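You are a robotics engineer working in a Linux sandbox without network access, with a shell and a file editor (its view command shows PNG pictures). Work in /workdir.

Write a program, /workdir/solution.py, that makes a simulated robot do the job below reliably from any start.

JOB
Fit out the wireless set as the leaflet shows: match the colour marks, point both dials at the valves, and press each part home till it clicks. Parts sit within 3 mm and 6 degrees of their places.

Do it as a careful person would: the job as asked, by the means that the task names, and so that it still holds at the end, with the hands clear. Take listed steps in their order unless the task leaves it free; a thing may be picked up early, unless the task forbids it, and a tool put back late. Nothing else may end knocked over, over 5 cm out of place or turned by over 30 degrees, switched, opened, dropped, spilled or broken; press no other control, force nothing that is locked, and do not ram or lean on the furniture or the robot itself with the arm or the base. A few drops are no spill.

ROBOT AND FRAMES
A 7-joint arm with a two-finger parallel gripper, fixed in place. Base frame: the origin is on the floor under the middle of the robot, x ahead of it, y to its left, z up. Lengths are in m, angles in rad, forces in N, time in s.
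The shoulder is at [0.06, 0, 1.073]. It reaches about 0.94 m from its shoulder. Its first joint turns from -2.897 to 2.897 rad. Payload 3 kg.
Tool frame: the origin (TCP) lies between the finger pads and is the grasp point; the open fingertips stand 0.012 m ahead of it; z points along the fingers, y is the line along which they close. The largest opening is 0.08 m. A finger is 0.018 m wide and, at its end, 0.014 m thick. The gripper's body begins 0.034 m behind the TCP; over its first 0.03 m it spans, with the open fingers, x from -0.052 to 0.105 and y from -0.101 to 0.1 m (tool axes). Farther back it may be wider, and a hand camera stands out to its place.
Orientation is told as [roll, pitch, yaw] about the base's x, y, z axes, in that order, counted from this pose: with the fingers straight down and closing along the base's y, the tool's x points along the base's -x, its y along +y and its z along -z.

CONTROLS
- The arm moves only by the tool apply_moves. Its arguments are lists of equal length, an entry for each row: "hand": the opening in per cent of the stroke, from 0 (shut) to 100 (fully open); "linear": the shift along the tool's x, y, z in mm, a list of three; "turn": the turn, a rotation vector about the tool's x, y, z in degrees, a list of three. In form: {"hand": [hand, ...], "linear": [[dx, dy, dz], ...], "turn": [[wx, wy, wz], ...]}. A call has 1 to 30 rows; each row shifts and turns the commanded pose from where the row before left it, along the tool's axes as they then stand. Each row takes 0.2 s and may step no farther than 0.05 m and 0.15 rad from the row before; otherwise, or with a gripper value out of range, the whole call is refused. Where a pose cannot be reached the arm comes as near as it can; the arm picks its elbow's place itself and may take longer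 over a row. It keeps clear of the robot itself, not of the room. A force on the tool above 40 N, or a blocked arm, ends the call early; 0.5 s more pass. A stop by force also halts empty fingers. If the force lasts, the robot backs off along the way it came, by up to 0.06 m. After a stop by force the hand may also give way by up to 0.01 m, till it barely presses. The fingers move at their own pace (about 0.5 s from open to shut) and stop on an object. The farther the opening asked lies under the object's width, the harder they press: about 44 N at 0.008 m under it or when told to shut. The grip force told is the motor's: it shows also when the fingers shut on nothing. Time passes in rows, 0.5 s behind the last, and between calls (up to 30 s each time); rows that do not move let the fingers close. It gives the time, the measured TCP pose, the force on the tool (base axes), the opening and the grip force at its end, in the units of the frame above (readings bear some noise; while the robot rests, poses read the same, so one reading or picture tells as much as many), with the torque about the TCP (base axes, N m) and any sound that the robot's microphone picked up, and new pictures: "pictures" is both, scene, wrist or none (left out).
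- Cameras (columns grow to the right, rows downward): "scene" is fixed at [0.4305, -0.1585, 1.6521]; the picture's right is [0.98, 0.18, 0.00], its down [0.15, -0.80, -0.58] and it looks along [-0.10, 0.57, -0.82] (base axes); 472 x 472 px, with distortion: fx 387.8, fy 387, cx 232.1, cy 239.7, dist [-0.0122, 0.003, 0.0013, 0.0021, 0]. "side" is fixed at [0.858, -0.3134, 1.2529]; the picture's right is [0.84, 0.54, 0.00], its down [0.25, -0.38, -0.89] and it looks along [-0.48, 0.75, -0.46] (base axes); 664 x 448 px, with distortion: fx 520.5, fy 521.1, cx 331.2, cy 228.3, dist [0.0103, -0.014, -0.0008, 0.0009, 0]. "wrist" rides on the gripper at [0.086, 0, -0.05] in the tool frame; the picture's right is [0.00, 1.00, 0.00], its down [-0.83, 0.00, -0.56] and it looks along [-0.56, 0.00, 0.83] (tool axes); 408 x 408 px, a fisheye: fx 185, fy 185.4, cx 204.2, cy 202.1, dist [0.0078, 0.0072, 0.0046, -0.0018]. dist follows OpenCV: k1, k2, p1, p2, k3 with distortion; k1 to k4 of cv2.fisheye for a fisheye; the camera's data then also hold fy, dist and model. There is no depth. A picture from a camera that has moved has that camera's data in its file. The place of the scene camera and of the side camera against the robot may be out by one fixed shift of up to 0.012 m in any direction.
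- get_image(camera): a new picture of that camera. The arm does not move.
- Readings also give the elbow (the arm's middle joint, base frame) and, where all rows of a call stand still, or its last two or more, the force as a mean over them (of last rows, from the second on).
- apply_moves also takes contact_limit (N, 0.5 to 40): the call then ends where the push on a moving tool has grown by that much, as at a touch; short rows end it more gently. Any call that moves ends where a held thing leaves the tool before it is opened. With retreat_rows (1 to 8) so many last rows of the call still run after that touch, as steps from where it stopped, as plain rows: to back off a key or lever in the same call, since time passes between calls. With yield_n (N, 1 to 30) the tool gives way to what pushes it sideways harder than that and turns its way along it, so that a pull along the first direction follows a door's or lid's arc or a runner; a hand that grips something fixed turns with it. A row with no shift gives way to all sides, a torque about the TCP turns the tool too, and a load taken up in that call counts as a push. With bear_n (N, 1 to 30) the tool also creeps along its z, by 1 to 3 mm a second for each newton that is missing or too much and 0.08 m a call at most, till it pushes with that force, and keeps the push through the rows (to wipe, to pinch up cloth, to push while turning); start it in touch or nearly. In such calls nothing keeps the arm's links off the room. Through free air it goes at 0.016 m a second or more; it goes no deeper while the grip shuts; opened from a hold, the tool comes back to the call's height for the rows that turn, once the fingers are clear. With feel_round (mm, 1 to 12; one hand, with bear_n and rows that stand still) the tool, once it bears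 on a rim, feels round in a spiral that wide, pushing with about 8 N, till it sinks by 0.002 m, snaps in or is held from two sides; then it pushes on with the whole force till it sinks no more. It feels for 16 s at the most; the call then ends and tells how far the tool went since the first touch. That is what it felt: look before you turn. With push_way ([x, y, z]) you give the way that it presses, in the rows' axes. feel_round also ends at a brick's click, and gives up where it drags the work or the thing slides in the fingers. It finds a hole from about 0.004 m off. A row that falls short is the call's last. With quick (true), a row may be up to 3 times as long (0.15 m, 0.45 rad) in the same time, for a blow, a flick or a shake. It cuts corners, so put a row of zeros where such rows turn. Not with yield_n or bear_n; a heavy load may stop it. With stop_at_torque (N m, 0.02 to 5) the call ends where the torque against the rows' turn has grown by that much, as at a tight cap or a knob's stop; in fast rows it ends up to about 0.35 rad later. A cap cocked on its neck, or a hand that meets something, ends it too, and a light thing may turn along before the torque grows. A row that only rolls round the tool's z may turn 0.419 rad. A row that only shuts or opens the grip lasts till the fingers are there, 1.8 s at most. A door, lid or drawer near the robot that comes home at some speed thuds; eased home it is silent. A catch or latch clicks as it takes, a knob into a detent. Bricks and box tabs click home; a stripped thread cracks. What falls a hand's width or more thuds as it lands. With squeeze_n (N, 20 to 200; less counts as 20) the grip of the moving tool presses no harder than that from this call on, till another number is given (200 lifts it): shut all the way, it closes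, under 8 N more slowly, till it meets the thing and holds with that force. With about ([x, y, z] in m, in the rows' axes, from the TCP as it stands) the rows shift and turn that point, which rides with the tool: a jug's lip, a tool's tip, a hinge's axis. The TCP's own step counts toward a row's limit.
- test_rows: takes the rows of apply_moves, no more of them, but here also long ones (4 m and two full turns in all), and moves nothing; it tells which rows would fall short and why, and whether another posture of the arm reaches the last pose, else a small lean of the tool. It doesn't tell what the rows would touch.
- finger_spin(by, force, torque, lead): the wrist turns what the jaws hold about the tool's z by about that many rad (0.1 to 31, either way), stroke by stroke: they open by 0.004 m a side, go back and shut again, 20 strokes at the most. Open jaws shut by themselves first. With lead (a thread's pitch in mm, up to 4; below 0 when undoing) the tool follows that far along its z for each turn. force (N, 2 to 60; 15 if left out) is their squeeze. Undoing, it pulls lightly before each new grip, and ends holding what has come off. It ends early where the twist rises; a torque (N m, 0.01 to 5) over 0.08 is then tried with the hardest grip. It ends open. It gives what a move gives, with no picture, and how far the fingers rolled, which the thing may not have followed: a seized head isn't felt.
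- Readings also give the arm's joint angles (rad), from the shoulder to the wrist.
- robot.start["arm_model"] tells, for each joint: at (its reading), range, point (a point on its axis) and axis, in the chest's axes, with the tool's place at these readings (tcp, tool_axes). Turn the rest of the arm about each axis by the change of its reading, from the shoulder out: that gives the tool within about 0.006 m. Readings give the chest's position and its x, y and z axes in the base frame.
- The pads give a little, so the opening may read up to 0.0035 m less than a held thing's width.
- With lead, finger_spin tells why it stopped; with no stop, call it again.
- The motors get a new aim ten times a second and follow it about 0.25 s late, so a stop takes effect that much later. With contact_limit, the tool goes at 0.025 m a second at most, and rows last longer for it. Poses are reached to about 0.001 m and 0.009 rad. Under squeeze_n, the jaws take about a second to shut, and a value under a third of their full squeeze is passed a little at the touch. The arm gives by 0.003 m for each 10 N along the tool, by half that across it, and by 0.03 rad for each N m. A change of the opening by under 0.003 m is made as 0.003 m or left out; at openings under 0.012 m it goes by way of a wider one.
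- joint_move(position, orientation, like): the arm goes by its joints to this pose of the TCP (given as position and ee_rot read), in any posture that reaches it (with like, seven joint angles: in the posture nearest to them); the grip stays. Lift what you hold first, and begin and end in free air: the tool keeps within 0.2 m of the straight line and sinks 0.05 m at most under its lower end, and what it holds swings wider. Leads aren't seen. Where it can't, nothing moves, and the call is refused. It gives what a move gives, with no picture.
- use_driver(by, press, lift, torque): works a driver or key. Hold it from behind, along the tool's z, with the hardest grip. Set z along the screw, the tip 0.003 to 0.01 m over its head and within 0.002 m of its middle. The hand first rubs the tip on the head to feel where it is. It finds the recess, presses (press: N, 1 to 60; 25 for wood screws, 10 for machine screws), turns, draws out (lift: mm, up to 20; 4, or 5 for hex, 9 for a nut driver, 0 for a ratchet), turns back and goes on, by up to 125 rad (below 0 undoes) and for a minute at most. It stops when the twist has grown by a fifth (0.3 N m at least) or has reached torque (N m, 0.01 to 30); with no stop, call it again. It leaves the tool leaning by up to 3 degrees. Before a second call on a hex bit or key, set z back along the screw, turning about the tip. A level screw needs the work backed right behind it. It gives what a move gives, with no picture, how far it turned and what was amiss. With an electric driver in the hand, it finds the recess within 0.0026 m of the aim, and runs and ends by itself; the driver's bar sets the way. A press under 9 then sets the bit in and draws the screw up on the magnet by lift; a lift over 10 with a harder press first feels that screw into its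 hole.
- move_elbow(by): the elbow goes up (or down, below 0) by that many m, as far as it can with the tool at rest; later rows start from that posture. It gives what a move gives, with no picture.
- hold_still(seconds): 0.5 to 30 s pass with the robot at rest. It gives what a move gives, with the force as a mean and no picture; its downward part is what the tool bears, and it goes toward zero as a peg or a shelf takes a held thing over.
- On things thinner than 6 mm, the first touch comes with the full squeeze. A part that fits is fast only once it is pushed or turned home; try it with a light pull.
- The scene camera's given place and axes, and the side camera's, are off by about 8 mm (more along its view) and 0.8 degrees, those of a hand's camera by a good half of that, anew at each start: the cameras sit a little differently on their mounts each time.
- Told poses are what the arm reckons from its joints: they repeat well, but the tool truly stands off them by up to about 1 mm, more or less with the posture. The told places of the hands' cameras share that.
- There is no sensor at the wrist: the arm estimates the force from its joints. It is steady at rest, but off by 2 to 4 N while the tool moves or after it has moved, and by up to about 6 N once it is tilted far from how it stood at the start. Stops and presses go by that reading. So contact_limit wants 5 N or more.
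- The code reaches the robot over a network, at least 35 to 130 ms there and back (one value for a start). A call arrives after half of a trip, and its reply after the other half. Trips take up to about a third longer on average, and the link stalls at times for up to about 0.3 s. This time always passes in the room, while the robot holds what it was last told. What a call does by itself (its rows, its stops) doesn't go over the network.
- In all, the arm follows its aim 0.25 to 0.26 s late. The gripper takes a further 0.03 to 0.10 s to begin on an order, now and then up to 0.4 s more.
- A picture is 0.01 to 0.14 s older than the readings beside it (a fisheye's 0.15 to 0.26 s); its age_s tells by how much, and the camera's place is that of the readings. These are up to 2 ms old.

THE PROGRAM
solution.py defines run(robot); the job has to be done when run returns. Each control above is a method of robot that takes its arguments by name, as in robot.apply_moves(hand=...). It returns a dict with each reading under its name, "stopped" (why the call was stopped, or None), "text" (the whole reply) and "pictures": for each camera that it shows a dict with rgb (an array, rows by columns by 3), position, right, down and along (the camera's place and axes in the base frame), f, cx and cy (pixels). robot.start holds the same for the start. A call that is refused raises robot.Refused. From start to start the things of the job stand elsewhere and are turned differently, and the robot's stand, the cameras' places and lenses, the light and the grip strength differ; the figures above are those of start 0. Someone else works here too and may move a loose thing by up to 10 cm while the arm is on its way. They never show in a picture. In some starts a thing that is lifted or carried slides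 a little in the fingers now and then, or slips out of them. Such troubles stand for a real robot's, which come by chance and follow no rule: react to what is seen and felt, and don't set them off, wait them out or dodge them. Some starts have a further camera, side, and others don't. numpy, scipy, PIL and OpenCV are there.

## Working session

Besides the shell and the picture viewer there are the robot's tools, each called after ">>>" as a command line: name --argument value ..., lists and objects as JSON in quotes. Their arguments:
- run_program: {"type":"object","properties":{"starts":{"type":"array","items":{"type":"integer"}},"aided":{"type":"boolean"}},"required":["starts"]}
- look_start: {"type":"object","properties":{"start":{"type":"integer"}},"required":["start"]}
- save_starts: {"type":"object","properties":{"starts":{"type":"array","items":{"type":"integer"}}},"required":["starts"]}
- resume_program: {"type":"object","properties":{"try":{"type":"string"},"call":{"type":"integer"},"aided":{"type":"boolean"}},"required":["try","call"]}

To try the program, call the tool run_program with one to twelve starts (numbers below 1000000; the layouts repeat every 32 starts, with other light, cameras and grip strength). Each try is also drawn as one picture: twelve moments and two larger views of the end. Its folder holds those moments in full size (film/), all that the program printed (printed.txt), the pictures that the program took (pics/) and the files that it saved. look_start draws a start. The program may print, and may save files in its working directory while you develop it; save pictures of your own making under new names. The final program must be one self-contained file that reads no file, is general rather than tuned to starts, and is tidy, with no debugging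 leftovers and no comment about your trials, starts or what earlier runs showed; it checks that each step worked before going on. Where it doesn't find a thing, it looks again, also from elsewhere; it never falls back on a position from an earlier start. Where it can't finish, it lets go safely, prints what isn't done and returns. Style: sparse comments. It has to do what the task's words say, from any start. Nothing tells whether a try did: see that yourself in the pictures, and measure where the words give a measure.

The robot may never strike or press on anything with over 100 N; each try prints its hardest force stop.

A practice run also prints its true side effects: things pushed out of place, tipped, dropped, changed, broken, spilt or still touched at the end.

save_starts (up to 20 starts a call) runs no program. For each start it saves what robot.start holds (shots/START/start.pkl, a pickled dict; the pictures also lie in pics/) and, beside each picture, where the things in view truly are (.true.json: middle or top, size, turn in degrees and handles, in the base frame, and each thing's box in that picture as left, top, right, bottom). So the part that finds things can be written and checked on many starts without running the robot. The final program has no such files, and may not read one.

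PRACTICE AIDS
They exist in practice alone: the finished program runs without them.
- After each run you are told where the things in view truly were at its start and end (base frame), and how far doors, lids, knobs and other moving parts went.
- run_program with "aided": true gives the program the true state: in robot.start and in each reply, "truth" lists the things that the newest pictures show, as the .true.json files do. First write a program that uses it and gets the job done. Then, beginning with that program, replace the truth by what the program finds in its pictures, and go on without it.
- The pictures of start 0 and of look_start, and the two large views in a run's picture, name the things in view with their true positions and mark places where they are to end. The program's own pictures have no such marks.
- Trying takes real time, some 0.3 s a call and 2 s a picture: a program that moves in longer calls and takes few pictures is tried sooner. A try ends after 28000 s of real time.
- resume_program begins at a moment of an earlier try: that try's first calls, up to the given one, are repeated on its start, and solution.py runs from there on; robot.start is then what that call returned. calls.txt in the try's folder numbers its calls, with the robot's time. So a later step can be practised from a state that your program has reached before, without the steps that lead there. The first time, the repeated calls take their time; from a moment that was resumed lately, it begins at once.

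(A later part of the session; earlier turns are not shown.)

```bash
cd /workdir && sed -n 1730,2230p solution.py
```

```text
        if cleared > lifting() - 2:
            return
        for other in near:
            in_the_way = lifting(*(third for third in near if third is not other)) > cleared + 2
            left = min(lifting(other), cleared + 4 if in_the_way else 30)
            room = self.room(other)
            lifts = varied(room, pinches(other.kind, other.pose), other.pose, 8)
            move = plan_staging(room, other.kind, other.pose, lifts)
            yield other, move._replace(cost=move.cost + left)


# ---------------------------------------------------------------- the job

# Where the hand's camera looks from: its place over the set in mm, the tool's yaw and tilt.
ROUND_THE_SET = ((0, -150, 270, 0, 0), (60, -90, 230, 80, 20), (-60, -90, 230, -80, 20),
                 (0, -70, 230, -170, 10), (0, -220, 190, 0, -25), (0, -70, 260, 0, 30))
OVER_THE_TABLE = ((0, -150, 270, 0, 0), (-250, -60, 290, 20, 5), (-330, -190, 280, 30, 0),
                  (-330, -340, 270, 30, 0), (-110, -350, 250, 0, 0), (0, -220, 200, 0, -25),
                  (110, -350, 250, 0, 0), (330, -340, 270, -30, 0), (330, -190, 280, -20, 0),
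                  (270, -60, 280, -10, 5))
FROM_ELSEWHERE = ((480, -270, 280, -30, 0), (200, -220, 240, 0, 0), (190, -20, 270, 0, 20),
                  (0, 0, 270, 0, 25), (-190, -20, 270, 0, 20), (-200, -220, 240, 0, 0),
                  (-480, -300, 300, 30, 0))


def title(kind):
    return kind + (" coil" if kind in COILS else " valve" if kind in VALVES else "")


def lifted(tool, by):
    """The tool drawn back upwards, square to the line along which its fingers close."""
    return tool.shifted(by * unit(EZ - tool.R[:, 1] * tool.R[2, 1]))


def matched(kind, pose, like):
    """Of the poses that look the same, the one nearest to another."""
    if kind == "knob" or kind in VALVES:
        return Pose(pose.p, turn_onto(like.R[:, 2], pose.R[:, 2]) @ like.R)
    return max(pose @ symmetries(kind), key=lambda twin: (twin.R * like.R).sum())


def sharpness(shape, pose, view):
    """How closely the picture's edges follow those of a shape."""
    edges = Edges(view, shape, pose)
    edges.match(pose, 2, lenient=True)
    return np.mean(edges.weight * np.exp(-0.5 * (edges.errors(pose)[0] / 0.6) ** 2))


def fit_held(kind, pose, view, others):
    """The pose of the part in the fingers, with the share of its edges that agree."""
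    shape, pivot = SHAPES[kind], pose.inv()(view.tool.p)
    sight, closing = unit(pose(KINDS[kind].middle) - view.pose.p), view.tool.R[:, 1]
    across = unit(np.cross(closing, sight))
    axes = np.c_[across, closing, np.cross(across, closing)]
    prior = stiffness((1, 0.2, 0.2), (0.5, 0.08 if kind in COILS else 0.5, 0.5), axes)
    fit = refine(shape, pose, [view], prior, (6, 4, 3, 2), pivot=pivot, lenient=True)
    foot = pose(np.array([[0, 0, 8], [0, 0, 20]]) * MM)
    if (kind not in VALVES or abs(sight @ pose.R[:, 2]) > 0.75
            or any(view.hidden(foot, *other, 2 * MM).any() for other in others)):
        return fit
    # Seen from its side, a valve also shows whether it has swung between the pads.
    prior = stiffness((1, 0.3, 0.5), 3, axes)
    fits = [refine(shape, pose.turned(rot(pose.R @ turn), view.tool.p), [view], prior,
                   (5, 4, 3, 2, 2), pivot=pivot, lenient=True)
            for turn in (0 * EY, *spins(8).R @ EY * 4 * DEG)]
    return max(fit, *fits, key=lambda one: sharpness(shape, one[0], view) + 0.03 * (one is fit))


class Job:
    def __init__(self, robot):
        self.robot, self.arm = robot, Arm(robot)
        self.kinematics = self.arm.kinematics
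        self.bench = self.colour = self.held = None
        self.doubted, self.troubles = {kind: [] for kind in KINDS}, 0

    # ------------------------------------------------------------ getting about

    def check(self, stopped):
        if self.held and self.arm.width < 8 * MM:
            raise Trouble("a part slipped out of the hand")
        if stopped:
            raise Trouble(stopped)

    def tour(self, frame, stops):
        """Pictures from high above the table."""
        views = []
        for *place, yaw, tilt in stops:
            R = frame.R @ lean(90 + yaw, tilt)
            tool = Pose(frame(np.array(place) * MM) - R @ Arm.CAMERA, R)
            inwards = unit((self.kinematics.shoulder - tool.p) * [1, 1, 0])
            q, room = self.kinematics.solve(tool.shifted(np.arange(0, 0.3, 0.02)[:, None] * inwards))
            for posture in q[room > 0.1][:1]:
                self.arm.swing(posture)
                self.arm.follow(rest=1)
                views.append(self.arm.look())
        return views

    def travel(self, goal):
        """Up, across and down to a pose, clear of all that is known."""
        arm, room = self.arm, self.bench.room()
        points = np.vstack([BODY[::3], finger_points(arm.width)[::2]])
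        if self.held:
            points = np.vstack([points, self.held.pose(self.held.shape.skin(7)[0])])
        way, kept = room.route(stack([arm.aim, goal]), arm.joints, points)
        if kept <= 1:
            self.bench.failures.append(goal)
            raise Trouble("no clear way")
        self.check(arm.lift_to(way[0]))
        for before, q in zip(way, way[1:]):
            if np.abs(q - before).max() > 0.01:
                arm.swing(q)
        self.check(arm.follow(goal, step=0.02, rest=1))

    def rise(self):
        """Straight up till the hand is above everything on the table, as far as the joints allow."""
        tool = lifted(self.arm.aim, 0.02)
        low = tool(np.vstack([BODY, FINGERS]))[:, 2].min() - self.bench.chassis.p[2]
        if low < 0.16:
            self.arm.follow(tool)
            self.arm.lift_to(self.kinematics.raised(tool, self.arm.joints, 0.16 - low))

    def withdraw(self):
        """Takes the open hand high over the front of the table."""
        self.rise()
        self.arm.grip(0.08)
        self.travel(self.bench.chassis @ Pose((0, -0.24, 0.28), lean(90)))

    # ------------------------------------------------------------ looking

    def locate(self):
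        """Finds the set, and with it how the hand's camera sits."""
        pictures = self.robot.start["pictures"]
        for attempt, table in enumerate((0.74, 0.74, 0.71, 0.77)):
            if attempt:
                pictures = {name: self.arm.picture(name) for name in pictures}
            views = [View(picture) for name, picture in pictures.items() if name == "scene" or attempt]
            near, _ = max((find_set(view, table, find_set(view, table)[0]) for view in views),
                          key=lambda found: found[1])
            chassis = calibrate(self.tour(near, ROUND_THE_SET), near)
            if chassis:
                self.bench = Bench(self.kinematics, chassis)
                return
        raise Trouble("the set was not found")

    def relocate(self, view):
        """Takes the set's pose anew from a picture of it from above."""
        chassis, others = self.bench.chassis, self.bench.fixed()[2:]
        pose, share = refine(SET, chassis, [view], FLAT, others=others)
        if share < 0.45:
            pose, _ = find_set(view, chassis.p[2])
            pose, share = refine(SET, pose, [view], FLAT, (12, 8, 5, 3, 2, 1.5))
        if share > 0.45 and np.abs(pose(0.1 * np.eye(3)) - chassis(0.1 * np.eye(3))).max() > 1.2 * MM:
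            self.bench.chassis = pose

    def read(self, view, carve=False):
        terrain = self.bench.terrain
        colour = read_colours(view, terrain.frame, self.colour)
        self.colour = colour if self.colour is None else self.colour
        if carve:
            terrain.carve(view, self.bench.chassis)
        return view

    def survey(self):
        """Maps the table afresh and finds all parts that are not fitted yet."""
        bench, views, terrain = self.bench, [], Terrain(self.bench.terrain.frame)
        wanted = Counter(kind for kind, _ in bench.missing())
        for stops in OVER_THE_TABLE, FROM_ELSEWHERE:
            new = self.tour(terrain.frame, stops)
            if not views:
                self.relocate(new[0])
            bench.terrain, bench.loose = terrain, []
            views += [self.read(view, carve=True) for view in new]
            terrain.outline()
            terrain.clear(PLINTH, bench.chassis, 6 * MM)
            search, where = Search(views, terrain, bench.fixed()), terrain.exposed()
            for kind in filter(wanted.get, KINDS):
                found = search.find(kind, wanted[kind], where, self.doubted[kind])
                bench.loose += [Part(kind, pose, merit) for merit, pose in found]
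            if sum(part.merit > 0.45 for part in bench.loose) == sum(wanted.values()):
                break
        for part in bench.loose:
            terrain.clear(part.shape, part.pose, 0.012)

    def search(self, views, part):
        near = [(shape, pose) for shape, pose in self.bench.things(part)
                if np.linalg.norm(pose(shape.skin(12)[0]) - part.middle, axis=1).min() < 0.2]
        return Search(views, self.bench.terrain, near)

    def close_views(self, place):
        """Pictures of a place from above, from two sides."""
        side, yaw, tilt = combinations(range(7), range(0, 360, 30), (-20, 0, 20, 35))
        R, at, views = lean(yaw, tilt), side * np.pi / 3, []
        sights = unit(np.c_[np.cos(at), np.sin(at), 0 * at] * 0.6 * (side[:, None] > 0) + EZ)
        tools = Pose(place + 0.175 * sights - R @ Arm.CAMERA, R)
        seen = -np.einsum("ni,nij->nj", sights, R)
        costs = self.bench.room().costs(tools.shifted(-0.015 * EZ), 0.08, {0: 0})[0] + 0.7 * (side > 0)
        costs[(seen @ Arm.SIGHT < 0.78) | (seen[:, 0] < -0.6)] = np.inf
        for _ in range(2):
            i = (costs - (R * self.arm.aim.R).sum((1, 2)) / 4).argmin()
            if np.isfinite(costs[i]):
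                self.travel(tools[i])
                self.arm.grip(0.08)
                views.append(self.read(self.arm.look(), carve=True))
                costs += 10 * np.maximum(sights @ sights[i] - 0.8, 0) ** 0.5
        return views

    def inspect(self, part):
        """Looks closely at a part, and around it if it is not there."""
        terrain, kind = self.bench.terrain, part.kind
        views = self.close_views(part.middle)
        if not views:
            part.inspected = True
            return
        search = self.search(views, part)
        merit, pose = search.examine(kind, part.middle)
        if merit < 0.55:
            gap = np.linalg.norm(terrain.places - terrain.frame.inv()(part.middle)[:2], axis=2)
            found = self.search(views, part).find(kind, 1, (gap < 0.13) & terrain.table)
            merit, pose = max([(merit, pose), *found], key=lambda find: find[0])
        leeway = 0.05 * min(count_near(self.doubted[kind], part.middle), 2)  # nothing better was found
        prior, fits = stiffness((2, 2, 0.15), (0.3, 0.3, 3)), [(0, None)]
        if merit > 0.42 - leeway:
            fits.append(search.confirm(kind, pose, prior))
        if len(fits) > 1 or merit > 0.2 and part.merit > 0.55:
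            fits.append(search.confirm(kind, part.pose, prior))
        share, pose = max(fits, key=lambda fit: fit[0])
        if share < 0.46 - leeway:
            if part.merit < 0.55:
                self.doubted[kind].append(part.middle)
            self.bench.loose.remove(part)
            raise Trouble("a part is not where it was seen")
        moved = np.linalg.norm(pose(KINDS[kind].middle) - part.middle)
        part.pose, part.merit, part.inspected = levelled(kind, pose), max(merit, 0.6), moved < 0.04
        terrain.clear(part.shape, part.pose, 0.008)

    def recheck(self, part):
        """The part's pose as seen from just above it, if it still lies about where it did."""
        view = self.read(self.arm.look())
        search = self.search([view], part)
        share, pose = search.confirm(part.kind, part.pose, stiffness((0.5, 0.5, 0.15), (0.3, 0.3, 1)))
        racked = part.kind in VALVES and part.pose.R[2, 2] > 0.99
        if share < (0.65 if not part.inspected else 0.3 if racked else 0.45):
            return None
        if part.kind == "dial" and pose.R[2, 2] > 0.9:
            return trued(view, search.pointer(pose, [0])) or (pose if part.inspected else None)
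        return matched(part.kind, pose, part.pose)

    # ------------------------------------------------------------ handling

    def approach(self, part, move):
        """Hovers over a part; returns the move as corrected by a last look, if it still holds."""
        self.arm.grip(move.opening)
        self.travel(lifted(move.start, 0.02).shifted(0.02 * EZ))
        pose = self.recheck(part)
        if pose is None:
            if part.inspected:
                self.bench.failures.append(move.start)
            self.inspect(part)
            return None
        start, part.pose = pose @ part.pose.inv() @ move.start, pose
        before, now = self.bench.room(part).costs(stack([move.start, start]), move.opening, {0: 0})[0]
        if not alike(start, move.start, 8) or now > before + 3:
            part.pose = levelled(part.kind, pose)
            return None
        if not move.width:
            move = move._replace(end=start.shifted(move.end.p - move.start.p))
        self.check(self.arm.follow(lifted(start, 0.022)))
        return move._replace(start=start)

    def drag(self, part, move):
        arm = self.arm
        arm.touch_down(move.start.shifted(-0.006 * EZ), 0.012)
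        sunk = np.clip(arm.pose.p[2] - move.start.p[2], -4 * MM, 4 * MM) - 3 * MM
        arm.follow(move.start.shifted(sunk * EZ), step=0.002)
        arm.follow(move.end.shifted(sunk * EZ), step=0.005, rest=1, contact_limit=16)
        part.pose = part.pose.shifted((arm.pose.p - move.start.p) * [1, 1, 0])
        part.moves += 1
        arm.follow(arm.aim.shifted(0.03 * EZ))

    def pick(self, part, move):
        """Takes a part and lifts it; returns whether it is in the hand."""
        arm = self.arm
        arm.settle(move.start, contact_limit=8)
        error = move.start.inv()(arm.pose.p)
        if np.linalg.norm(error) < 2.5 * MM:
            arm.grip(0)
        least = move.width - 6 * MM if move.seated else 0.7 * move.width
        if arm.opening or not least < arm.width < move.width + 2.5 * MM:
            self.bench.failures.append(move.start)
            arm.grip(move.opening)
            arm.follow(lifted(move.start, 0.025))
            return False
        self.bench.loose.remove(part)
        self.held, part.pose = part, (move.start.inv() @ part.pose).shifted(-error * [1, 0, 1])
        self.check(arm.follow(lifted(arm.aim, 0.03), step=0.015))
        return True

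    def let_go(self, opening, pose):
        """Opens the hand and lifts it off the part, which is left at a pose."""
        part, self.held = self.held, None
        part.pose, part.moves = pose, part.moves + 1
        self.bench.loose.append(part)
        self.arm.grip(opening)
        self.arm.follow(lifted(self.arm.aim, 0.025), step=0.01)

    def put_down(self, move):
        self.travel(move.end.shifted(0.02 * EZ))
        self.arm.touch_down(move.end, 0.008)
        self.let_go(move.release, move.goal)

    def put_aside(self):
        """Lays what the hand holds on an open spot."""
        part, room = self.held, self.bench.room()
        grasp = Grasps(part.pose.inv()[None], np.array([self.arm.width + 2 * MM]), np.zeros(1))
        move = plan_staging(room, part.kind, self.arm.pose @ part.pose, grasp)
        if np.isinf(move.cost):
            move = plan_tumble(room, part.kind, self.arm.pose @ part.pose, grasp)
        if np.isinf(move.cost):
            raise Trouble("no room to lay a part down")
        self.put_down(move)

    def align(self, move):
        """From a picture over the seat: the tool's pose with the held part home."""
        arm, part, bench = self.arm, self.held, self.bench
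        view = arm.look()
        pose, share = fit_held(part.kind, arm.pose @ part.pose, view, bench.fixed()[2:])
        exact = trued(view, pose) if part.kind == "dial" else None
        if exact and alike(exact, pose, 12):
            pose = exact
        others = bench.fixed()[2:] + [(part.shape, pose)]
        near, seen = refine(SET, bench.chassis, [view], stiffness((0.4, 0.4, 0.2), (0.02, 0.02, 0.2)),
                            others=others, pivot=bench.chassis.inv()(move.goal.p))
        if share > 0.4:
            part.pose = arm.pose.inv() @ pose
        seat = near @ bench.chassis.inv() @ move.goal if seen > 0.3 else move.goal
        seat = matched(part.kind, seat, pose)
        goal = seat @ part.pose.inv()
        if np.isinf(bench.room().costs(goal[None], move.release, {0: 0})[0][0]):
            goal = Pose(seat.p - move.end.R @ part.pose.p, move.end.R)
        return goal, seat

    def insert(self, move):
        """Feels the held part into its socket, presses it and lets go."""
        arm, kind = self.arm, self.held.kind
        rim = 9.5 * MM if kind in ("knob", "dial") else 12.5 * MM
        self.travel(move.end.shifted((rim + (0.036 if kind in VALVES else 0.012)) * EZ))
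        goal, seat = self.align(move)
        arm.clicked, lowest = False, goal.p[2] - 3.5 * MM

        def on_rim():
            return not arm.clicked and arm.pose.p[2] - goal.p[2] > rim - 4 * MM

        self.check(arm.settle(goal.shifted((rim + 3.5 * MM) * EZ), 0.8 * MM, step=0.005))
        arm.follow(arm.aim.shifted(-0.01 * EZ), step=0.0025)
        arm.press(11, lowest)
        if on_rim():
            arm.feel(4 if kind in VALVES else 6)
        astray = np.linalg.norm((arm.pose.p - goal.p)[:2]) > 5.5 * MM
        # A valve keeps the lean that it has as it clicks, so its bulb is brought over the socket.
        bulb = seat(0.06 * EZ) - goal.R @ self.held.pose(0.06 * EZ)
        over = bulb + 0.25 * (arm.pose.p - goal.p) if kind in VALVES else None
        if not on_rim():
            arm.press(22 if astray else 33 if kind in VALVES else 27, lowest, over)
        arm.ease()
        self.check(None)
        if not arm.clicked and (on_rim() or astray or kind in VALVES):
            self.bench.failures.append(move.end)
            raise Trouble("it did not go into its socket")
        self.let_go(move.release, seat)

    def press_home(self, part):
        """Presses on top of a part with shut fingertips, till it clicks."""
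        arm = self.arm
        top = part.pose.p + EZ * part.shape.skin(1.5)[0][:, 2].max()
        hands, awkward = fingertips(top[None])
        costs = self.bench.room().costs(hands.shifted(5 * MM * EZ), 0, {0: 0})[0] + 6 * awkward
        if np.isinf(costs.min()):
            return
        hand = hands[costs.argmin()]
        arm.follow(arm.aim.shifted(0.03 * EZ))
        arm.grip(0)
        self.travel(hand.shifted(0.025 * EZ))
        arm.settle(hand.shifted(0.014 * EZ))
        arm.touch_down(arm.aim.shifted(-0.017 * EZ), 0.014)
        arm.press(37, hand.p[2] - 3 * MM)
        arm.ease()
        arm.follow(arm.aim.shifted(0.03 * EZ))

    # ------------------------------------------------------------ the steps

    def fit(self, part, move):
        """Takes the held part to its seat; returns whether it clicked home there."""
        self.insert(move)
        if not self.arm.clicked:
            self.press_home(part)
        return self.arm.clicked

    def next_move(self, kind, seat):
        """The next move towards filling a seat and its part; no move, if that needs a look first."""
        bench = self.bench
        move, part = bench.plan(kind, seat)
        wanted = [other for other in bench.loose if other.kind == kind]
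        unseen = [other for other in wanted if not other.inspected]
        if unseen and (np.isinf(move.cost) or part not in wanted):
            return None, unseen[0]
        if np.isinf(move.cost):
            for other in wanted:  # it may be hemmed in by mere shadows
                bench.terrain.clear(other.shape, other.pose, 0.035)
            move, part = bench.plan(kind, seat)
        if np.isinf(move.cost):
            raise Trouble("no way to get at one")
        delicate = part.merit < 0.6 or move.cost > 7 or move.seated and kind in COILS
        return None if delicate and not part.inspected else move, part

    def advance(self, kind, seat):
        """Takes one step towards filling a seat: a look, a drag, a move or the fitting itself."""
        move, part = self.next_move(kind, seat)
        if move is None:
            self.inspect(part)
            return
        move = self.approach(part, move)
        if move is None:
            return
        part.inspected = False
        if not move.width:
            self.drag(part, move)
            self.inspect(part)
        elif not self.pick(part, move):
            self.inspect(part)
        elif not move.seated:
            self.put_down(move)
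        elif self.fit(part, move):
            self.bench.loose.remove(part)
            self.bench.fitted.append((kind, seat))
        else:
            self.inspect(part)

    def free_hand(self):
        self.rise()
        if self.held and self.arm.width > 8 * MM:
            self.put_aside()
        self.held = None
        self.withdraw()

    def fill(self, kind, seat):
        """Works on one seat till it is filled, or till too much has gone wrong."""
        enough = self.troubles + 5
        for _ in range(30):
            if (kind, seat) in self.bench.fitted or self.troubles >= enough:
                return
            try:
                if self.bench.stale:
                    self.free_hand()
                    self.survey()
                    self.bench.stale = False
                self.advance(kind, seat)
            except Exception as trouble:
                print(f"While fitting the {title(kind)}: {trouble}")
                self.troubles, self.bench.stale = self.troubles + 1, True

    def work(self):
        self.locate()
        self.survey()
        for step in STEPS:
            for kind, seat in self.bench.order(step) * 2:
                self.fill(kind, seat)
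        for kind, seat in self.bench.missing():
            self.fill(kind, seat)

    def finish(self):
        """Leaves the hand empty and clear, and tells what is not done."""
        for attempt in range(4 if self.bench else 0):
            try:
                if attempt > 1 and self.held:
                    self.arm.follow(self.arm.aim.shifted(-0.3 * EZ), contact_limit=6)
                    self.let_go(self.arm.width + 0.01, self.arm.pose @ self.held.pose)
                self.free_hand()
                break
            except Exception as trouble:
                print(f"While clearing the hand: {trouble}")
        missing = self.bench.missing() if self.bench else sum(STEPS, [])
        for kind, seat in missing:
            print(f"Not done: the {title(kind)}, {seat.p[0] / MM:+.0f} mm from the set's middle.")
        if not missing:
            print("All parts clicked home.")


def run(robot):
    job = Job(robot)
    try:
        job.work()
    except Exception as trouble:
        print(f"Stopped: {trouble}")
    finally:
        job.finish()
```

>>> run_program --starts '[100,101,102,103,104,105,106,107,108,109,110,111]' --aided false

```text
start 100: the program ran to its end; ended at 1145 s after 727 calls; force stops 1, the hardest at 40 N; side effects: none; picture: runs/038_start100/film.png
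truly, at the start (base frame, m): silver valve middle [0.494, 0.475, 0.758], turned 55.0 degrees; blue valve middle [0.712, 0.398, 0.791], turned -108.0 degrees; silver valve middle [0.732, 0.461, 0.791], turned -108.0 degrees; orange valve middle [0.752, 0.524, 0.791], turned -108.0 degrees; silver valve middle [0.653, 0.452, 0.791], turned -108.0 degrees; red coil middle [0.786, -0.075, 0.748], turned 85.0 degrees; yellow coil middle [0.551, -0.037, 0.748], turned 81.0 degrees; green coil middle [0.845, -0.184, 0.748], turned -139.0 degrees; crystal detector middle [0.533, 0.103, 0.748], turned 77.0 degrees; white link plug middle [0.441, 0.134, 0.748], turned 114.0 degrees; white link plug middle [0.466, -0.122, 0.748], turned 24.0 degrees; tuning dial middle [0.468, 0.249, 0.752], turned 144.0 degrees; tuning dial middle [0.572, 0.215, 0.752], turned -53.0 degrees; small cream knob middle [0.569, 0.313, 0.75], turned 21.0 degrees; small cream knob middle [0.518, -0.186, 0.75], turned -177.0 degrees; small cream knob middle [0.537, -0.099, 0.75], turned 33.0 degrees
truly, at the end (base frame, m): silver valve middle [0.83, 0.304, 0.824], turned 152.0 degrees; blue valve middle [0.831, 0.241, 0.824], turned -102.0 degrees; silver valve middle [0.831, 0.181, 0.824], turned 171.0 degrees; orange valve middle [0.831, 0.118, 0.824], turned 177.0 degrees; silver valve middle [0.83, 0.056, 0.824], turned 103.0 degrees; red coil middle [0.764, 0.302, 0.815], turned -90.0 degrees; yellow coil middle [0.764, 0.248, 0.817], turned -90.0 degrees; green coil middle [0.764, 0.194, 0.819], turned -90.0 degrees; crystal detector middle [0.764, 0.142, 0.803], turned -90.0 degrees; white link plug middle [0.764, 0.096, 0.8], turned -90.0 degrees; white link plug middle [0.764, 0.052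, 0.8], turned -88.0 degrees; tuning dial middle [0.692, 0.062, 0.794], turned -90.0 degrees; tuning dial middle [0.692, 0.298, 0.794], turned -90.0 degrees; small cream knob middle [0.692, 0.23, 0.793], turned -38.0 degrees; small cream knob middle [0.692, 0.18, 0.793], turned -110.0 degrees; small cream knob middle [0.692, 0.13, 0.793], turned 44.0 degrees
While fitting the red coil: a part slipped out of the hand
While fitting the yellow coil: it did not go into its socket
All parts clicked home.

start 101: the program ran to its end; ended at 1158 s after 756 calls; force stops 0; side effects: none; picture: runs/038_start101/film.png
truly, at the start (base frame, m): silver valve middle [0.602, 0.353, 0.791], turned -90.0 degrees; blue valve middle [0.739, 0.306, 0.758], turned 73.0 degrees; silver valve middle [0.674, 0.32, 0.791], turned -90.0 degrees; orange valve middle [0.824, 0.254, 0.758], turned -177.0 degrees; silver valve middle [0.401, 0.209, 0.758], turned 147.0 degrees; red coil middle [0.512, -0.17, 0.748], turned -170.0 degrees; yellow coil middle [0.623, -0.098, 0.748], turned 27.0 degrees; green coil middle [0.459, -0.268, 0.748], turned -86.0 degrees; crystal detector middle [0.572, -0.409, 0.748], turned -63.0 degrees; white link plug middle [0.825, -0.314, 0.748], turned 106.0 degrees; white link plug middle [0.576, 0.018, 0.748], turned -20.0 degrees; tuning dial middle [0.576, 0.168, 0.752], turned -88.0 degrees; tuning dial middle [0.557, 0.088, 0.752], turned -176.0 degrees; small cream knob middle [0.771, -0.286, 0.75], turned 122.0 degrees; small cream knob middle [0.573, -0.076, 0.75], turned -24.0 degrees; small cream knob middle [0.491, 0.081, 0.75], turned -17.0 degrees
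truly, at the end (base frame, m): silver valve middle [0.83, -0.095, 0.824], turned 152.0 degrees; blue valve middle [0.83, 0.092, 0.824], turned 109.0 degrees; silver valve middle [0.83, 0.03, 0.824], turned 72.0 degrees; orange valve middle [0.83, -0.032, 0.824], turned 74.0 degrees; silver valve middle [0.83, 0.154, 0.824], turned 95.0 degrees; red coil middle [0.764, 0.152, 0.815], turned 88.0 degrees; yellow coil middle [0.764, 0.098, 0.817], turned -90.0 degrees; green coil middle [0.764, 0.044, 0.819], turned -90.0 degrees; crystal detector middle [0.764, -0.008, 0.803], turned -91.0 degrees; white link plug middle [0.764, -0.098, 0.8], turned -90.0 degrees; white link plug middle [0.764, -0.054, 0.8], turned -90.0 degrees; tuning dial middle [0.692, 0.148, 0.794], turned -91.0 degrees; tuning dial middle [0.692, -0.088, 0.794], turned -91.0 degrees; small cream knob middle [0.692, 0.08, 0.793], turned 174.0 degrees; small cream knob middle [0.692, -0.02, 0.793], turned -57.0 degrees; small cream knob middle [0.692, 0.03, 0.793], turned 11.0 degrees
While fitting the green coil: a part slipped out of the hand
While fitting the orange valve: stopped in row 4: the held thing left the tool; the commanded pose is now the measured one
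While fitting the orange valve: a part slipped out of the hand
All parts clicked home.

start 102: the program ran to its end; ended at 996 s after 613 calls; force stops 0; side effects: none; picture: runs/038_start102/film.png
truly, at the start (base frame, m): silver valve middle [0.449, 0.459, 0.758], turned -89.0 degrees; blue valve middle [0.649, 0.384, 0.791], turned -81.0 degrees; silver valve middle [0.639, 0.449, 0.791], turned -81.0 degrees; orange valve middle [0.628, 0.514, 0.791], turned -81.0 degrees; silver valve middle [0.511, 0.308, 0.758], turned 108.0 degrees; red coil middle [0.763, -0.097, 0.748], turned -96.0 degrees; yellow coil middle [0.479, -0.131, 0.748], turned 83.0 degrees; green coil middle [0.762, -0.204, 0.748], turned 20.0 degrees; crystal detector middle [0.538, 0.083, 0.748], turned -177.0 degrees; white link plug middle [0.488, 0.052, 0.748], turned 27.0 degrees; white link plug middle [0.372, -0.234, 0.748], turned 10.0 degrees; tuning dial middle [0.401, 0.166, 0.752], turned -23.0 degrees; tuning dial middle [0.508, 0.218, 0.752], turned -112.0 degrees; small cream knob middle [0.706, -0.117, 0.75], turned -44.0 degrees; small cream knob middle [0.45, 0.376, 0.75], turned -74.0 degrees; small cream knob middle [0.517, 0.148, 0.75], turned -159.0 degrees
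truly, at the end (base frame, m): silver valve middle [0.78, 0.13, 0.824], turned 129.0 degrees; blue valve middle [0.781, 0.192, 0.824], turned -24.0 degrees; silver valve middle [0.78, 0.006, 0.824], turned 156.0 degrees; orange valve middle [0.78, 0.068, 0.824], turned 134.0 degrees; silver valve middle [0.78, 0.254, 0.824], turned 125.0 degrees; red coil middle [0.714, 0.252, 0.815], turned 90.0 degrees; yellow coil middle [0.714, 0.198, 0.817], turned 90.0 degrees; green coil middle [0.714, 0.144, 0.819], turned 90.0 degrees; crystal detector middle [0.714, 0.092, 0.803], turned 90.0 degrees; white link plug middle [0.714, 0.002, 0.8], turned -90.0 degrees; white link plug middle [0.714, 0.046, 0.8], turned -90.0 degrees; tuning dial middle [0.642, 0.012, 0.794], turned -90.0 degrees; tuning dial middle [0.642, 0.248, 0.794], turned -90.0 degrees; small cream knob middle [0.642, 0.18, 0.793], turned 89.0 degrees; small cream knob middle [0.642, 0.08, 0.793], turned -124.0 degrees; small cream knob middle [0.642, 0.13, 0.793], turned -88.0 degrees
All parts clicked home.

start 103: the program ran to its end; ended at 1123 s after 706 calls; force stops 0; side effects: none; picture: runs/038_start103/film.png
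truly, at the start (base frame, m): silver valve middle [0.131, 0.676, 0.791], turned -44.0 degrees; blue valve middle [0.44, 0.787, 0.758], turned 55.0 degrees; silver valve middle [0.205, 0.704, 0.791], turned -44.0 degrees; orange valve middle [0.292, 0.831, 0.758], turned -120.0 degrees; silver valve middle [0.178, 0.63, 0.791], turned -44.0 degrees; red coil middle [0.342, 0.361, 0.748], turned 2.0 degrees; yellow coil middle [0.714, 0.399, 0.748], turned -122.0 degrees; green coil middle [0.782, 0.342, 0.748], turned -28.0 degrees; crystal detector middle [0.488, 0.203, 0.748], turned 131.0 degrees; white link plug middle [0.284, 0.444, 0.748], turned 152.0 degrees; white link plug middle [0.4, 0.303, 0.748], turned 158.0 degrees; tuning dial middle [0.297, 0.553, 0.752], turned -42.0 degrees; tuning dial middle [0.431, 0.405, 0.752], turned 20.0 degrees; small cream knob middle [0.219, 0.537, 0.75], turned 62.0 degrees; small cream knob middle [0.485, 0.332, 0.75], turned 38.0 degrees; small cream knob middle [0.584, 0.11, 0.75], turned -154.0 degrees
truly, at the end (base frame, m): silver valve middle [0.479, 0.696, 0.824], turned 50.0 degrees; blue valve middle [0.522, 0.652, 0.824], turned -58.0 degrees; silver valve middle [0.653, 0.52, 0.824], turned 111.0 degrees; orange valve middle [0.61, 0.565, 0.824], turned -92.0 degrees; silver valve middle [0.566, 0.608, 0.824], turned 155.0 degrees; red coil middle [0.433, 0.648, 0.815], turned -45.0 degrees; yellow coil middle [0.471, 0.609, 0.817], turned -45.0 degrees; green coil middle [0.509, 0.571, 0.819], turned -45.0 degrees; crystal detector middle [0.546, 0.534, 0.803], turned 135.0 degrees; white link plug middle [0.61, 0.471, 0.8], turned -45.0 degrees; white link plug middle [0.579, 0.502, 0.8], turned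 -46.0 degrees; tuning dial middle [0.385, 0.594, 0.794], turned -45.0 degrees; tuning dial middle [0.552, 0.427, 0.794], turned -45.0 degrees; small cream knob middle [0.504, 0.475, 0.793], turned 70.0 degrees; small cream knob middle [0.468, 0.51, 0.793], turned 121.0 degrees; small cream knob middle [0.433, 0.546, 0.793], turned -109.0 degrees
While fitting the orange valve: a part slipped out of the hand
All parts clicked home.

start 104: the program ran to its end; ended at 2858 s after 1607 calls; force stops 1, the hardest at 40 N; side effects: none; picture: runs/038_start104/film.png
truly, at the start (base frame, m): silver valve middle [0.447, 0.514, 0.758], turned 169.0 degrees; blue valve middle [0.624, 0.404, 0.791], turned -90.0 degrees; silver valve middle [0.624, 0.47, 0.791], turned -90.0 degrees; orange valve middle [0.563, 0.58, 0.764], turned 137.0 degrees; silver valve middle [0.486, 0.424, 0.763], turned -178.0 degrees; red coil middle [0.556, 0.032, 0.748], turned -152.0 degrees; yellow coil middle [0.748, -0.162, 0.748], turned 118.0 degrees; green coil middle [0.452, 0.064, 0.748], turned -140.0 degrees; crystal detector middle [0.437, 0.222, 0.748], turned 97.0 degrees; white link plug middle [0.641, -0.223, 0.748], turned -38.0 degrees; white link plug middle [0.469, -0.167, 0.748], turned 164.0 degrees; tuning dial middle [0.389, 0.281, 0.752], turned -10.0 degrees; tuning dial middle [0.466, 0.317, 0.752], turned -91.0 degrees; small cream knob middle [0.549, 0.318, 0.75], turned -106.0 degrees; small cream knob middle [0.727, -0.068, 0.75], turned -96.0 degrees; small cream knob middle [0.492, -0.101, 0.75], turned 131.0 degrees
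truly, at the end (base frame, m): silver valve middle [0.781, 0.057, 0.824], turned -156.0 degrees; blue valve middle [0.782, 0.24, 0.824], turned 47.0 degrees; silver valve middle [0.521, 0.293, 0.783], turned 43.0 degrees; orange valve middle [0.78, 0.118, 0.824], turned -147.0 degrees; silver valve middle [0.78, 0.18, 0.824], turned 166.0 degrees; red coil middle [0.714, 0.302, 0.815], turned -90.0 degrees; yellow coil middle [0.714, 0.248, 0.817], turned -91.0 degrees; green coil middle [0.714, 0.194, 0.819], turned -90.0 degrees; crystal detector middle [0.714, 0.142, 0.803], turned -90.0 degrees; white link plug middle [0.714, 0.052, 0.8], turned -90.0 degrees; white link plug middle [0.714, 0.096, 0.8], turned -90.0 degrees; tuning dial middle [0.642, 0.062, 0.794], turned -90.0 degrees; tuning dial middle [0.642, 0.298, 0.794], turned -91.0 degrees; small cream knob middle [0.642, 0.18, 0.793], turned -165.0 degrees; small cream knob middle [0.642, 0.23, 0.793], turned -25.0 degrees; small cream knob middle [0.642, 0.13, 0.793], turned -178.0 degrees
While fitting the silver valve: it did not go into its socket
While fitting the silver valve: a part is not where it was seen
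While fitting the silver valve: a part is not where it was seen
While fitting the silver valve: a part is not where it was seen
While fitting the silver valve: a part is not where it was seen
While fitting the silver valve: a part is not where it was seen
While fitting the silver valve: a part is not where it was seen
While fitting the silver valve: a part is not where it was seen
While fitting the silver valve: a part is not where it was seen
While fitting the silver valve: a part is not where it was seen
While fitting the silver valve: a part is not where it was seen
While fitting the silver valve: a part is not where it was seen
While fitting the silver valve: a part is not where it was seen
While fitting the silver valve: a part is not where it was seen
While fitting the silver valve: a part is not where it was seen
While fitting the silver valve: a part is not where it was seen
While fitting the silver valve: a part is not where it was seen
Not done: the silver valve, -124 mm from the set's middle.

start 105: the program ran to its end; ended at 966 s after 623 calls; force stops 0; side effects: none; picture: runs/038_start105/film.png
truly, at the start (base frame, m): silver valve middle [0.552, 0.453, 0.791], turned -90.0 degrees; blue valve middle [0.822, 0.432, 0.758], turned 24.0 degrees; silver valve middle [0.624, 0.42, 0.791], turned -90.0 degrees; orange valve middle [0.699, 0.492, 0.758], turned -34.0 degrees; silver valve middle [0.552, 0.387, 0.791], turned -90.0 degrees; red coil middle [0.451, -0.203, 0.748], turned 15.0 degrees; yellow coil middle [0.796, -0.103, 0.748], turned -86.0 degrees; green coil middle [0.408, -0.091, 0.748], turned -43.0 degrees; crystal detector middle [0.501, -0.124, 0.748], turned -10.0 degrees; white link plug middle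 [0.643, -0.266, 0.748], turned -100.0 degrees; white link plug middle [0.709, -0.163, 0.748], turned 93.0 degrees; tuning dial middle [0.408, 0.289, 0.752], turned 94.0 degrees; tuning dial middle [0.522, 0.273, 0.752], turned 12.0 degrees; small cream knob middle [0.46, 0.148, 0.75], turned 161.0 degrees; small cream knob middle [0.434, -0.269, 0.75], turned 78.0 degrees; small cream knob middle [0.528, 0.159, 0.75], turned -142.0 degrees
truly, at the end (base frame, m): silver valve middle [0.78, 0.254, 0.824], turned 67.0 degrees; blue valve middle [0.781, 0.193, 0.824], turned -54.0 degrees; silver valve middle [0.781, 0.129, 0.824], turned 71.0 degrees; orange valve middle [0.78, 0.068, 0.824], turned -146.0 degrees; silver valve middle [0.78, 0.006, 0.824], turned -154.0 degrees; red coil middle [0.714, 0.252, 0.815], turned -90.0 degrees; yellow coil middle [0.714, 0.198, 0.817], turned -90.0 degrees; green coil middle [0.714, 0.144, 0.819], turned -90.0 degrees; crystal detector middle [0.714, 0.092, 0.803], turned -91.0 degrees; white link plug middle [0.714, 0.046, 0.8], turned -90.0 degrees; white link plug middle [0.714, 0.002, 0.8], turned -90.0 degrees; tuning dial middle [0.642, 0.012, 0.794], turned -90.0 degrees; tuning dial middle [0.642, 0.248, 0.794], turned -90.0 degrees; small cream knob middle [0.642, 0.08, 0.793], turned -175.0 degrees; small cream knob middle [0.642, 0.13, 0.793], turned -163.0 degrees; small cream knob middle [0.642, 0.18, 0.793], turned -145.0 degrees
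All parts clicked home.

start 106: the program ran to its end; ended at 1378 s after 843 calls; force stops 1, the hardest at 40 N; side effects: none; picture: runs/038_start106/film.png
truly, at the start (base frame, m): silver valve middle [0.202, 0.685, 0.763], turned 178.0 degrees; blue valve middle [0.368, 0.585, 0.791], turned -45.0 degrees; silver valve middle [0.409, 0.684, 0.758], turned 162.0 degrees; orange valve middle [0.394, 0.771, 0.758], turned -85.0 degrees; silver valve middle [0.294, 0.558, 0.791], turned -45.0 degrees; red coil middle [0.846, 0.341, 0.759], turned -126.0 degrees; yellow coil middle [0.616, 0.033, 0.748], turned -154.0 degrees; green coil middle [0.733, 0.237, 0.784], turned -45.0 degrees; crystal detector middle [0.841, 0.297, 0.748], turned 116.0 degrees; white link plug middle [0.587, 0.259, 0.748], turned 143.0 degrees; white link plug middle [0.579, 0.173, 0.748], turned -38.0 degrees; tuning dial middle [0.408, 0.319, 0.752], turned -22.0 degrees; tuning dial middle [0.381, 0.457, 0.752], turned -28.0 degrees; small cream knob middle [0.505, 0.263, 0.75], turned -15.0 degrees; small cream knob middle [0.333, 0.407, 0.75], turned -56.0 degrees; small cream knob middle [0.844, 0.184, 0.75], turned -75.0 degrees
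truly, at the end (base frame, m): silver valve middle [0.549, 0.625, 0.824], turned 155.0 degrees; blue valve middle [0.593, 0.581, 0.824], turned 106.0 degrees; silver valve middle [0.637, 0.537, 0.824], turned -110.0 degrees; orange valve middle [0.68, 0.494, 0.824], turned -56.0 degrees; silver valve middle [0.724, 0.45, 0.824], turned 112.0 degrees; red coil middle [0.504, 0.577, 0.815], turned 135.0 degrees; yellow coil middle [0.542, 0.539, 0.817], turned 135.0 degrees; green coil middle [0.58, 0.501, 0.819], turned -45.0 degrees; crystal detector middle [0.617, 0.464, 0.803], turned -45.0 degrees; white link plug middle [0.68, 0.4, 0.8], turned -45.0 degrees; white link plug middle [0.649, 0.431, 0.8], turned -45.0 degrees; tuning dial middle [0.455, 0.523, 0.794], turned -45.0 degrees; tuning dial middle [0.622, 0.356, 0.794], turned -45.0 degrees; small cream knob middle [0.504, 0.475, 0.793], turned -7.0 degrees; small cream knob middle [0.539, 0.44, 0.793], turned -121.0 degrees; small cream knob middle [0.574, 0.404, 0.793], turned 134.0 degrees
While fitting the link: a part slipped out of the hand
While fitting the yellow coil: a part slipped out of the hand
While fitting the orange valve: a part slipped out of the hand
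All parts clicked home.

start 107: the program ran to its end; ended at 821 s after 550 calls; force stops 0; side effects: none; picture: runs/038_start107/film.png
truly, at the start (base frame, m): silver valve middle [0.42, -0.131, 0.758], turned -165.0 degrees; blue valve middle [0.725, -0.304, 0.763], turned -69.0 degrees; silver valve middle [0.71, -0.225, 0.791], turned -126.0 degrees; orange valve middle [0.749, -0.171, 0.791], turned -126.0 degrees; silver valve middle [0.633, -0.209, 0.791], turned -126.0 degrees; red coil middle [0.065, -0.549, 0.748], turned 17.0 degrees; yellow coil middle [0.325, -0.686, 0.748], turned -85.0 degrees; green coil middle [0.158, -0.427, 0.748], turned -36.0 degrees; crystal detector middle [0.315, -0.802, 0.748], turned 91.0 degrees; white link plug middle [0.283, -0.747, 0.748], turned 119.0 degrees; white link plug middle [0.341, -0.382, 0.748], turned -146.0 degrees; tuning dial middle [0.491, -0.266, 0.752], turned -122.0 degrees; tuning dial middle [0.335, -0.266, 0.752], turned 18.0 degrees; small cream knob middle [0.287, -0.335, 0.75], turned -92.0 degrees; small cream knob middle [0.433, -0.212, 0.75], turned 54.0 degrees; small cream knob middle [0.27, -0.44, 0.75], turned 82.0 degrees
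truly, at the end (base frame, m): silver valve middle [0.485, -0.618, 0.824], turned -152.0 degrees; blue valve middle [0.617, -0.486, 0.824], turned -171.0 degrees; silver valve middle [0.573, -0.532, 0.824], turned -71.0 degrees; orange valve middle [0.529, -0.574, 0.824], turned -144.0 degrees; silver valve middle [0.661, -0.443, 0.824], turned 169.0 degrees; red coil middle [0.612, -0.397, 0.815], turned 45.0 degrees; yellow coil middle [0.574, -0.435, 0.817], turned 45.0 degrees; green coil middle [0.536, -0.474, 0.819], turned 45.0 degrees; crystal detector middle [0.499, -0.51, 0.803], turned -135.0 degrees; white link plug middle [0.467, -0.543, 0.8], turned -137.0 degrees; white link plug middle [0.436, -0.574, 0.8], turned -135.0 degrees; tuning dial middle [0.559, -0.349, 0.794], turned -135.0 degrees; tuning dial middle [0.392, -0.516, 0.794], turned -135.0 degrees; small cream knob middle [0.44, -0.468, 0.793], turned -114.0 degrees; small cream knob middle [0.475, -0.433, 0.793], turned -8.0 degrees; small cream knob middle [0.51, -0.397, 0.793], turned 94.0 degrees
All parts clicked home.

start 108: the program ran to its end; ended at 878 s after 591 calls; force stops 0; side effects: none; picture: runs/038_start108/film.png
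truly, at the start (base frame, m): silver valve middle [0.465, 0.518, 0.758], turned -132.0 degrees; blue valve middle [0.759, 0.394, 0.791], turned -94.0 degrees; silver valve middle [0.764, 0.46, 0.791], turned -94.0 degrees; orange valve middle [0.769, 0.526, 0.791], turned -94.0 degrees; silver valve middle [0.605, 0.397, 0.758], turned -30.0 degrees; red coil middle [0.528, 0.082, 0.748], turned -147.0 degrees; yellow coil middle [0.851, -0.086, 0.748], turned 91.0 degrees; green coil middle [0.487, -0.137, 0.748], turned 27.0 degrees; crystal detector middle [0.476, 0.011, 0.748], turned 41.0 degrees; white link plug middle [0.806, -0.214, 0.748], turned 26.0 degrees; white link plug middle [0.513, -0.216, 0.748], turned 35.0 degrees; tuning dial middle [0.461, 0.184, 0.752], turned -79.0 degrees; tuning dial middle [0.595, 0.224, 0.752], turned -85.0 degrees; small cream knob middle [0.537, 0.284, 0.75], turned -2.0 degrees; small cream knob middle [0.772, -0.14, 0.75], turned 65.0 degrees; small cream knob middle [0.534, -0.041, 0.75], turned -146.0 degrees
truly, at the end (base frame, m): silver valve middle [0.83, 0.18, 0.824], turned -126.0 degrees; blue valve middle [0.83, 0.242, 0.824], turned -115.0 degrees; silver valve middle [0.83, 0.304, 0.824], turned -146.0 degrees; orange valve middle [0.83, 0.118, 0.824], turned -82.0 degrees; silver valve middle [0.83, 0.056, 0.824], turned -91.0 degrees; red coil middle [0.764, 0.302, 0.815], turned -90.0 degrees; yellow coil middle [0.764, 0.248, 0.817], turned -89.0 degrees; green coil middle [0.764, 0.194, 0.819], turned -90.0 degrees; crystal detector middle [0.764, 0.142, 0.803], turned -91.0 degrees; white link plug middle [0.764, 0.052, 0.8], turned -90.0 degrees; white link plug middle [0.764, 0.096, 0.8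], turned -90.0 degrees; tuning dial middle [0.692, 0.062, 0.794], turned -90.0 degrees; tuning dial middle [0.692, 0.298, 0.794], turned -87.0 degrees; small cream knob middle [0.692, 0.18, 0.793], turned 42.0 degrees; small cream knob middle [0.692, 0.23, 0.793], turned -5.0 degrees; small cream knob middle [0.692, 0.13, 0.793], turned -35.0 degrees
All parts clicked home.

start 109: the program ran to its end; ended at 1039 s after 643 calls; force stops 0; side effects: none; picture: runs/038_start109/film.png
truly, at the start (base frame, m): silver valve middle [0.033, 0.729, 0.758], turned 88.0 degrees; blue valve middle [0.294, 0.837, 0.758], turned -99.0 degrees; silver valve middle [0.18, 0.774, 0.791], turned -45.0 degrees; orange valve middle [0.133, 0.82, 0.791], turned -45.0 degrees; silver valve middle [0.152, 0.699, 0.791], turned -45.0 degrees; red coil middle [0.645, 0.486, 0.748], turned 105.0 degrees; yellow coil middle [0.729, 0.429, 0.748], turned -143.0 degrees; green coil middle [0.534, 0.212, 0.748], turned 133.0 degrees; crystal detector middle [0.369, 0.444, 0.748], turned -130.0 degrees; white link plug middle [0.318, 0.319, 0.748], turned -51.0 degrees; white link plug middle [0.672, 0.302, 0.748], turned 118.0 degrees; tuning dial middle [0.084, 0.522, 0.752], turned -10.0 degrees; tuning dial middle [0.25, 0.564, 0.752], turned -25.0 degrees; small cream knob middle [0.313, 0.406, 0.75], turned 116.0 degrees; small cream knob middle [0.428, 0.416, 0.75], turned 6.0 degrees; small cream knob middle [0.146, 0.592, 0.75], turned 43.0 degrees
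truly, at the end (base frame, m): silver valve middle [0.582, 0.592, 0.824], turned -82.0 degrees; blue valve middle [0.451, 0.724, 0.824], turned -96.0 degrees; silver valve middle [0.407, 0.766, 0.824], turned -91.0 degrees; orange valve middle [0.539, 0.635, 0.824], turned -85.0 degrees; silver valve middle [0.495, 0.679, 0.824], turned 131.0 degrees; red coil middle [0.362, 0.718, 0.815], turned -46.0 degrees; yellow coil middle [0.4, 0.68, 0.817], turned -44.0 degrees; green coil middle [0.438, 0.642, 0.819], turned -45.0 degrees; crystal detector middle [0.475, 0.605, 0.803], turned -46.0 degrees; white link plug middle [0.508, 0.573, 0.8], turned -45.0 degrees; white link plug middle [0.539, 0.542, 0.8], turned -45.0 degrees; tuning dial middle [0.481, 0.498, 0.794], turned -45.0 degrees; tuning dial middle [0.314, 0.665, 0.794], turned -45.0 degrees; small cream knob middle [0.397, 0.581, 0.793], turned 142.0 degrees; small cream knob middle [0.362, 0.617, 0.793], turned 49.0 degrees; small cream knob middle [0.433, 0.546, 0.793], turned -114.0 degrees
While fitting the green coil: a part slipped out of the hand
All parts clicked home.

start 110: the program ran to its end; ended at 1047 s after 672 calls; force stops 0; side effects: none; picture: runs/038_start110/film.png
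truly, at the start (base frame, m): silver valve middle [0.176, 0.675, 0.791], turned -45.0 degrees; blue valve middle [0.297, 0.656, 0.791], turned -45.0 degrees; silver valve middle [0.319, 0.734, 0.758], turned -115.0 degrees; orange valve middle [0.204, 0.749, 0.791], turned -45.0 degrees; silver valve middle [0.176, 0.569, 0.758], turned -140.0 degrees; red coil middle [0.489, 0.207, 0.748], turned 91.0 degrees; yellow coil middle [0.449, 0.11, 0.748], turned 69.0 degrees; green coil middle [0.74, 0.216, 0.748], turned -179.0 degrees; crystal detector middle [0.81, 0.338, 0.748], turned 17.0 degrees; white link plug middle [0.547, 0.143, 0.748], turned 131.0 degrees; white link plug middle [0.789, 0.425, 0.748], turned 117.0 degrees; tuning dial middle [0.301, 0.524, 0.752], turned 159.0 degrees; tuning dial middle [0.395, 0.437, 0.752], turned -30.0 degrees; small cream knob middle [0.472, 0.352, 0.75], turned 120.0 degrees; small cream knob middle [0.305, 0.387, 0.75], turned -156.0 degrees; small cream knob middle [0.362, 0.28, 0.75], turned -56.0 degrees
truly, at the end (base frame, m): silver valve middle [0.478, 0.696, 0.824], turned 115.0 degrees; blue valve middle [0.522, 0.653, 0.824], turned 165.0 degrees; silver valve middle [0.653, 0.52, 0.824], turned -94.0 degrees; orange valve middle [0.609, 0.564, 0.824], turned -80.0 degrees; silver valve middle [0.565, 0.609, 0.824], turned -77.0 degrees; red coil middle [0.433, 0.647, 0.815], turned -45.0 degrees; yellow coil middle [0.471, 0.609, 0.817], turned -45.0 degrees; green coil middle [0.509, 0.571, 0.819], turned -45.0 degrees; crystal detector middle [0.546, 0.534, 0.803], turned -45.0 degrees; white link plug middle [0.579, 0.502, 0.8], turned -45.0 degrees; white link plug middle [0.61, 0.471, 0.8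], turned -44.0 degrees; tuning dial middle [0.552, 0.427, 0.794], turned -44.0 degrees; tuning dial middle [0.385, 0.594, 0.794], turned -45.0 degrees; small cream knob middle [0.433, 0.546, 0.793], turned 140.0 degrees; small cream knob middle [0.468, 0.51, 0.793], turned -125.0 degrees; small cream knob middle [0.504, 0.475, 0.793], turned -15.0 degrees
While fitting the detector: it did not go into its socket
All parts clicked home.

start 111: the program ran to its end; ended at 894 s after 594 calls; force stops 0; side effects: none; picture: runs/038_start111/film.png
truly, at the start (base frame, m): silver valve middle [0.49, 0.412, 0.758], turned 143.0 degrees; blue valve middle [0.624, 0.204, 0.791], turned -90.0 degrees; silver valve middle [0.624, 0.27, 0.791], turned -90.0 degrees; orange valve middle [0.761, 0.321, 0.758], turned 7.0 degrees; silver valve middle [0.462, 0.218, 0.758], turned 55.0 degrees; red coil middle [0.782, -0.248, 0.748], turned 86.0 degrees; yellow coil middle [0.537, -0.092, 0.748], turned 175.0 degrees; green coil middle [0.414, -0.154, 0.748], turned 116.0 degrees; crystal detector middle [0.78, -0.387, 0.748], turned 173.0 degrees; white link plug middle [0.706, -0.355, 0.748], turned 174.0 degrees; white link plug middle [0.503, -0.412, 0.748], turned -96.0 degrees; tuning dial middle [0.482, 0.121, 0.752], turned 113.0 degrees; tuning dial middle [0.52, 0.024, 0.752], turned -47.0 degrees; small cream knob middle [0.483, -0.253, 0.75], turned -137.0 degrees; small cream knob middle [0.421, 0.05, 0.75], turned 28.0 degrees; small cream knob middle [0.433, -0.319, 0.75], turned 117.0 degrees
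truly, at the end (base frame, m): silver valve middle [0.78, 0.104, 0.824], turned 159.0 degrees; blue valve middle [0.781, 0.042, 0.824], turned 61.0 degrees; silver valve middle [0.78, -0.144, 0.824], turned 154.0 degrees; orange valve middle [0.78, -0.082, 0.824], turned -165.0 degrees; silver valve middle [0.78, -0.02, 0.824], turned 176.0 degrees; red coil middle [0.714, 0.102, 0.815], turned 90.0 degrees; yellow coil middle [0.714, 0.048, 0.817], turned 90.0 degrees; green coil middle [0.714, -0.006, 0.819], turned 90.0 degrees; crystal detector middle [0.714, -0.058, 0.803], turned -90.0 degrees; white link plug middle [0.714, -0.148, 0.8], turned -90.0 degrees; white link plug middle [0.714, -0.104, 0.8], turned -90.0 degrees; tuning dial middle [0.642, -0.138, 0.794], turned -90.0 degrees; tuning dial middle [0.642, 0.098, 0.794], turned -90.0 degrees; small cream knob middle [0.642, -0.02, 0.793], turned -159.0 degrees; small cream knob middle [0.642, 0.03, 0.793], turned 61.0 degrees; small cream knob middle [0.642, -0.07, 0.793], turned 154.0 degrees
All parts clicked home.
```

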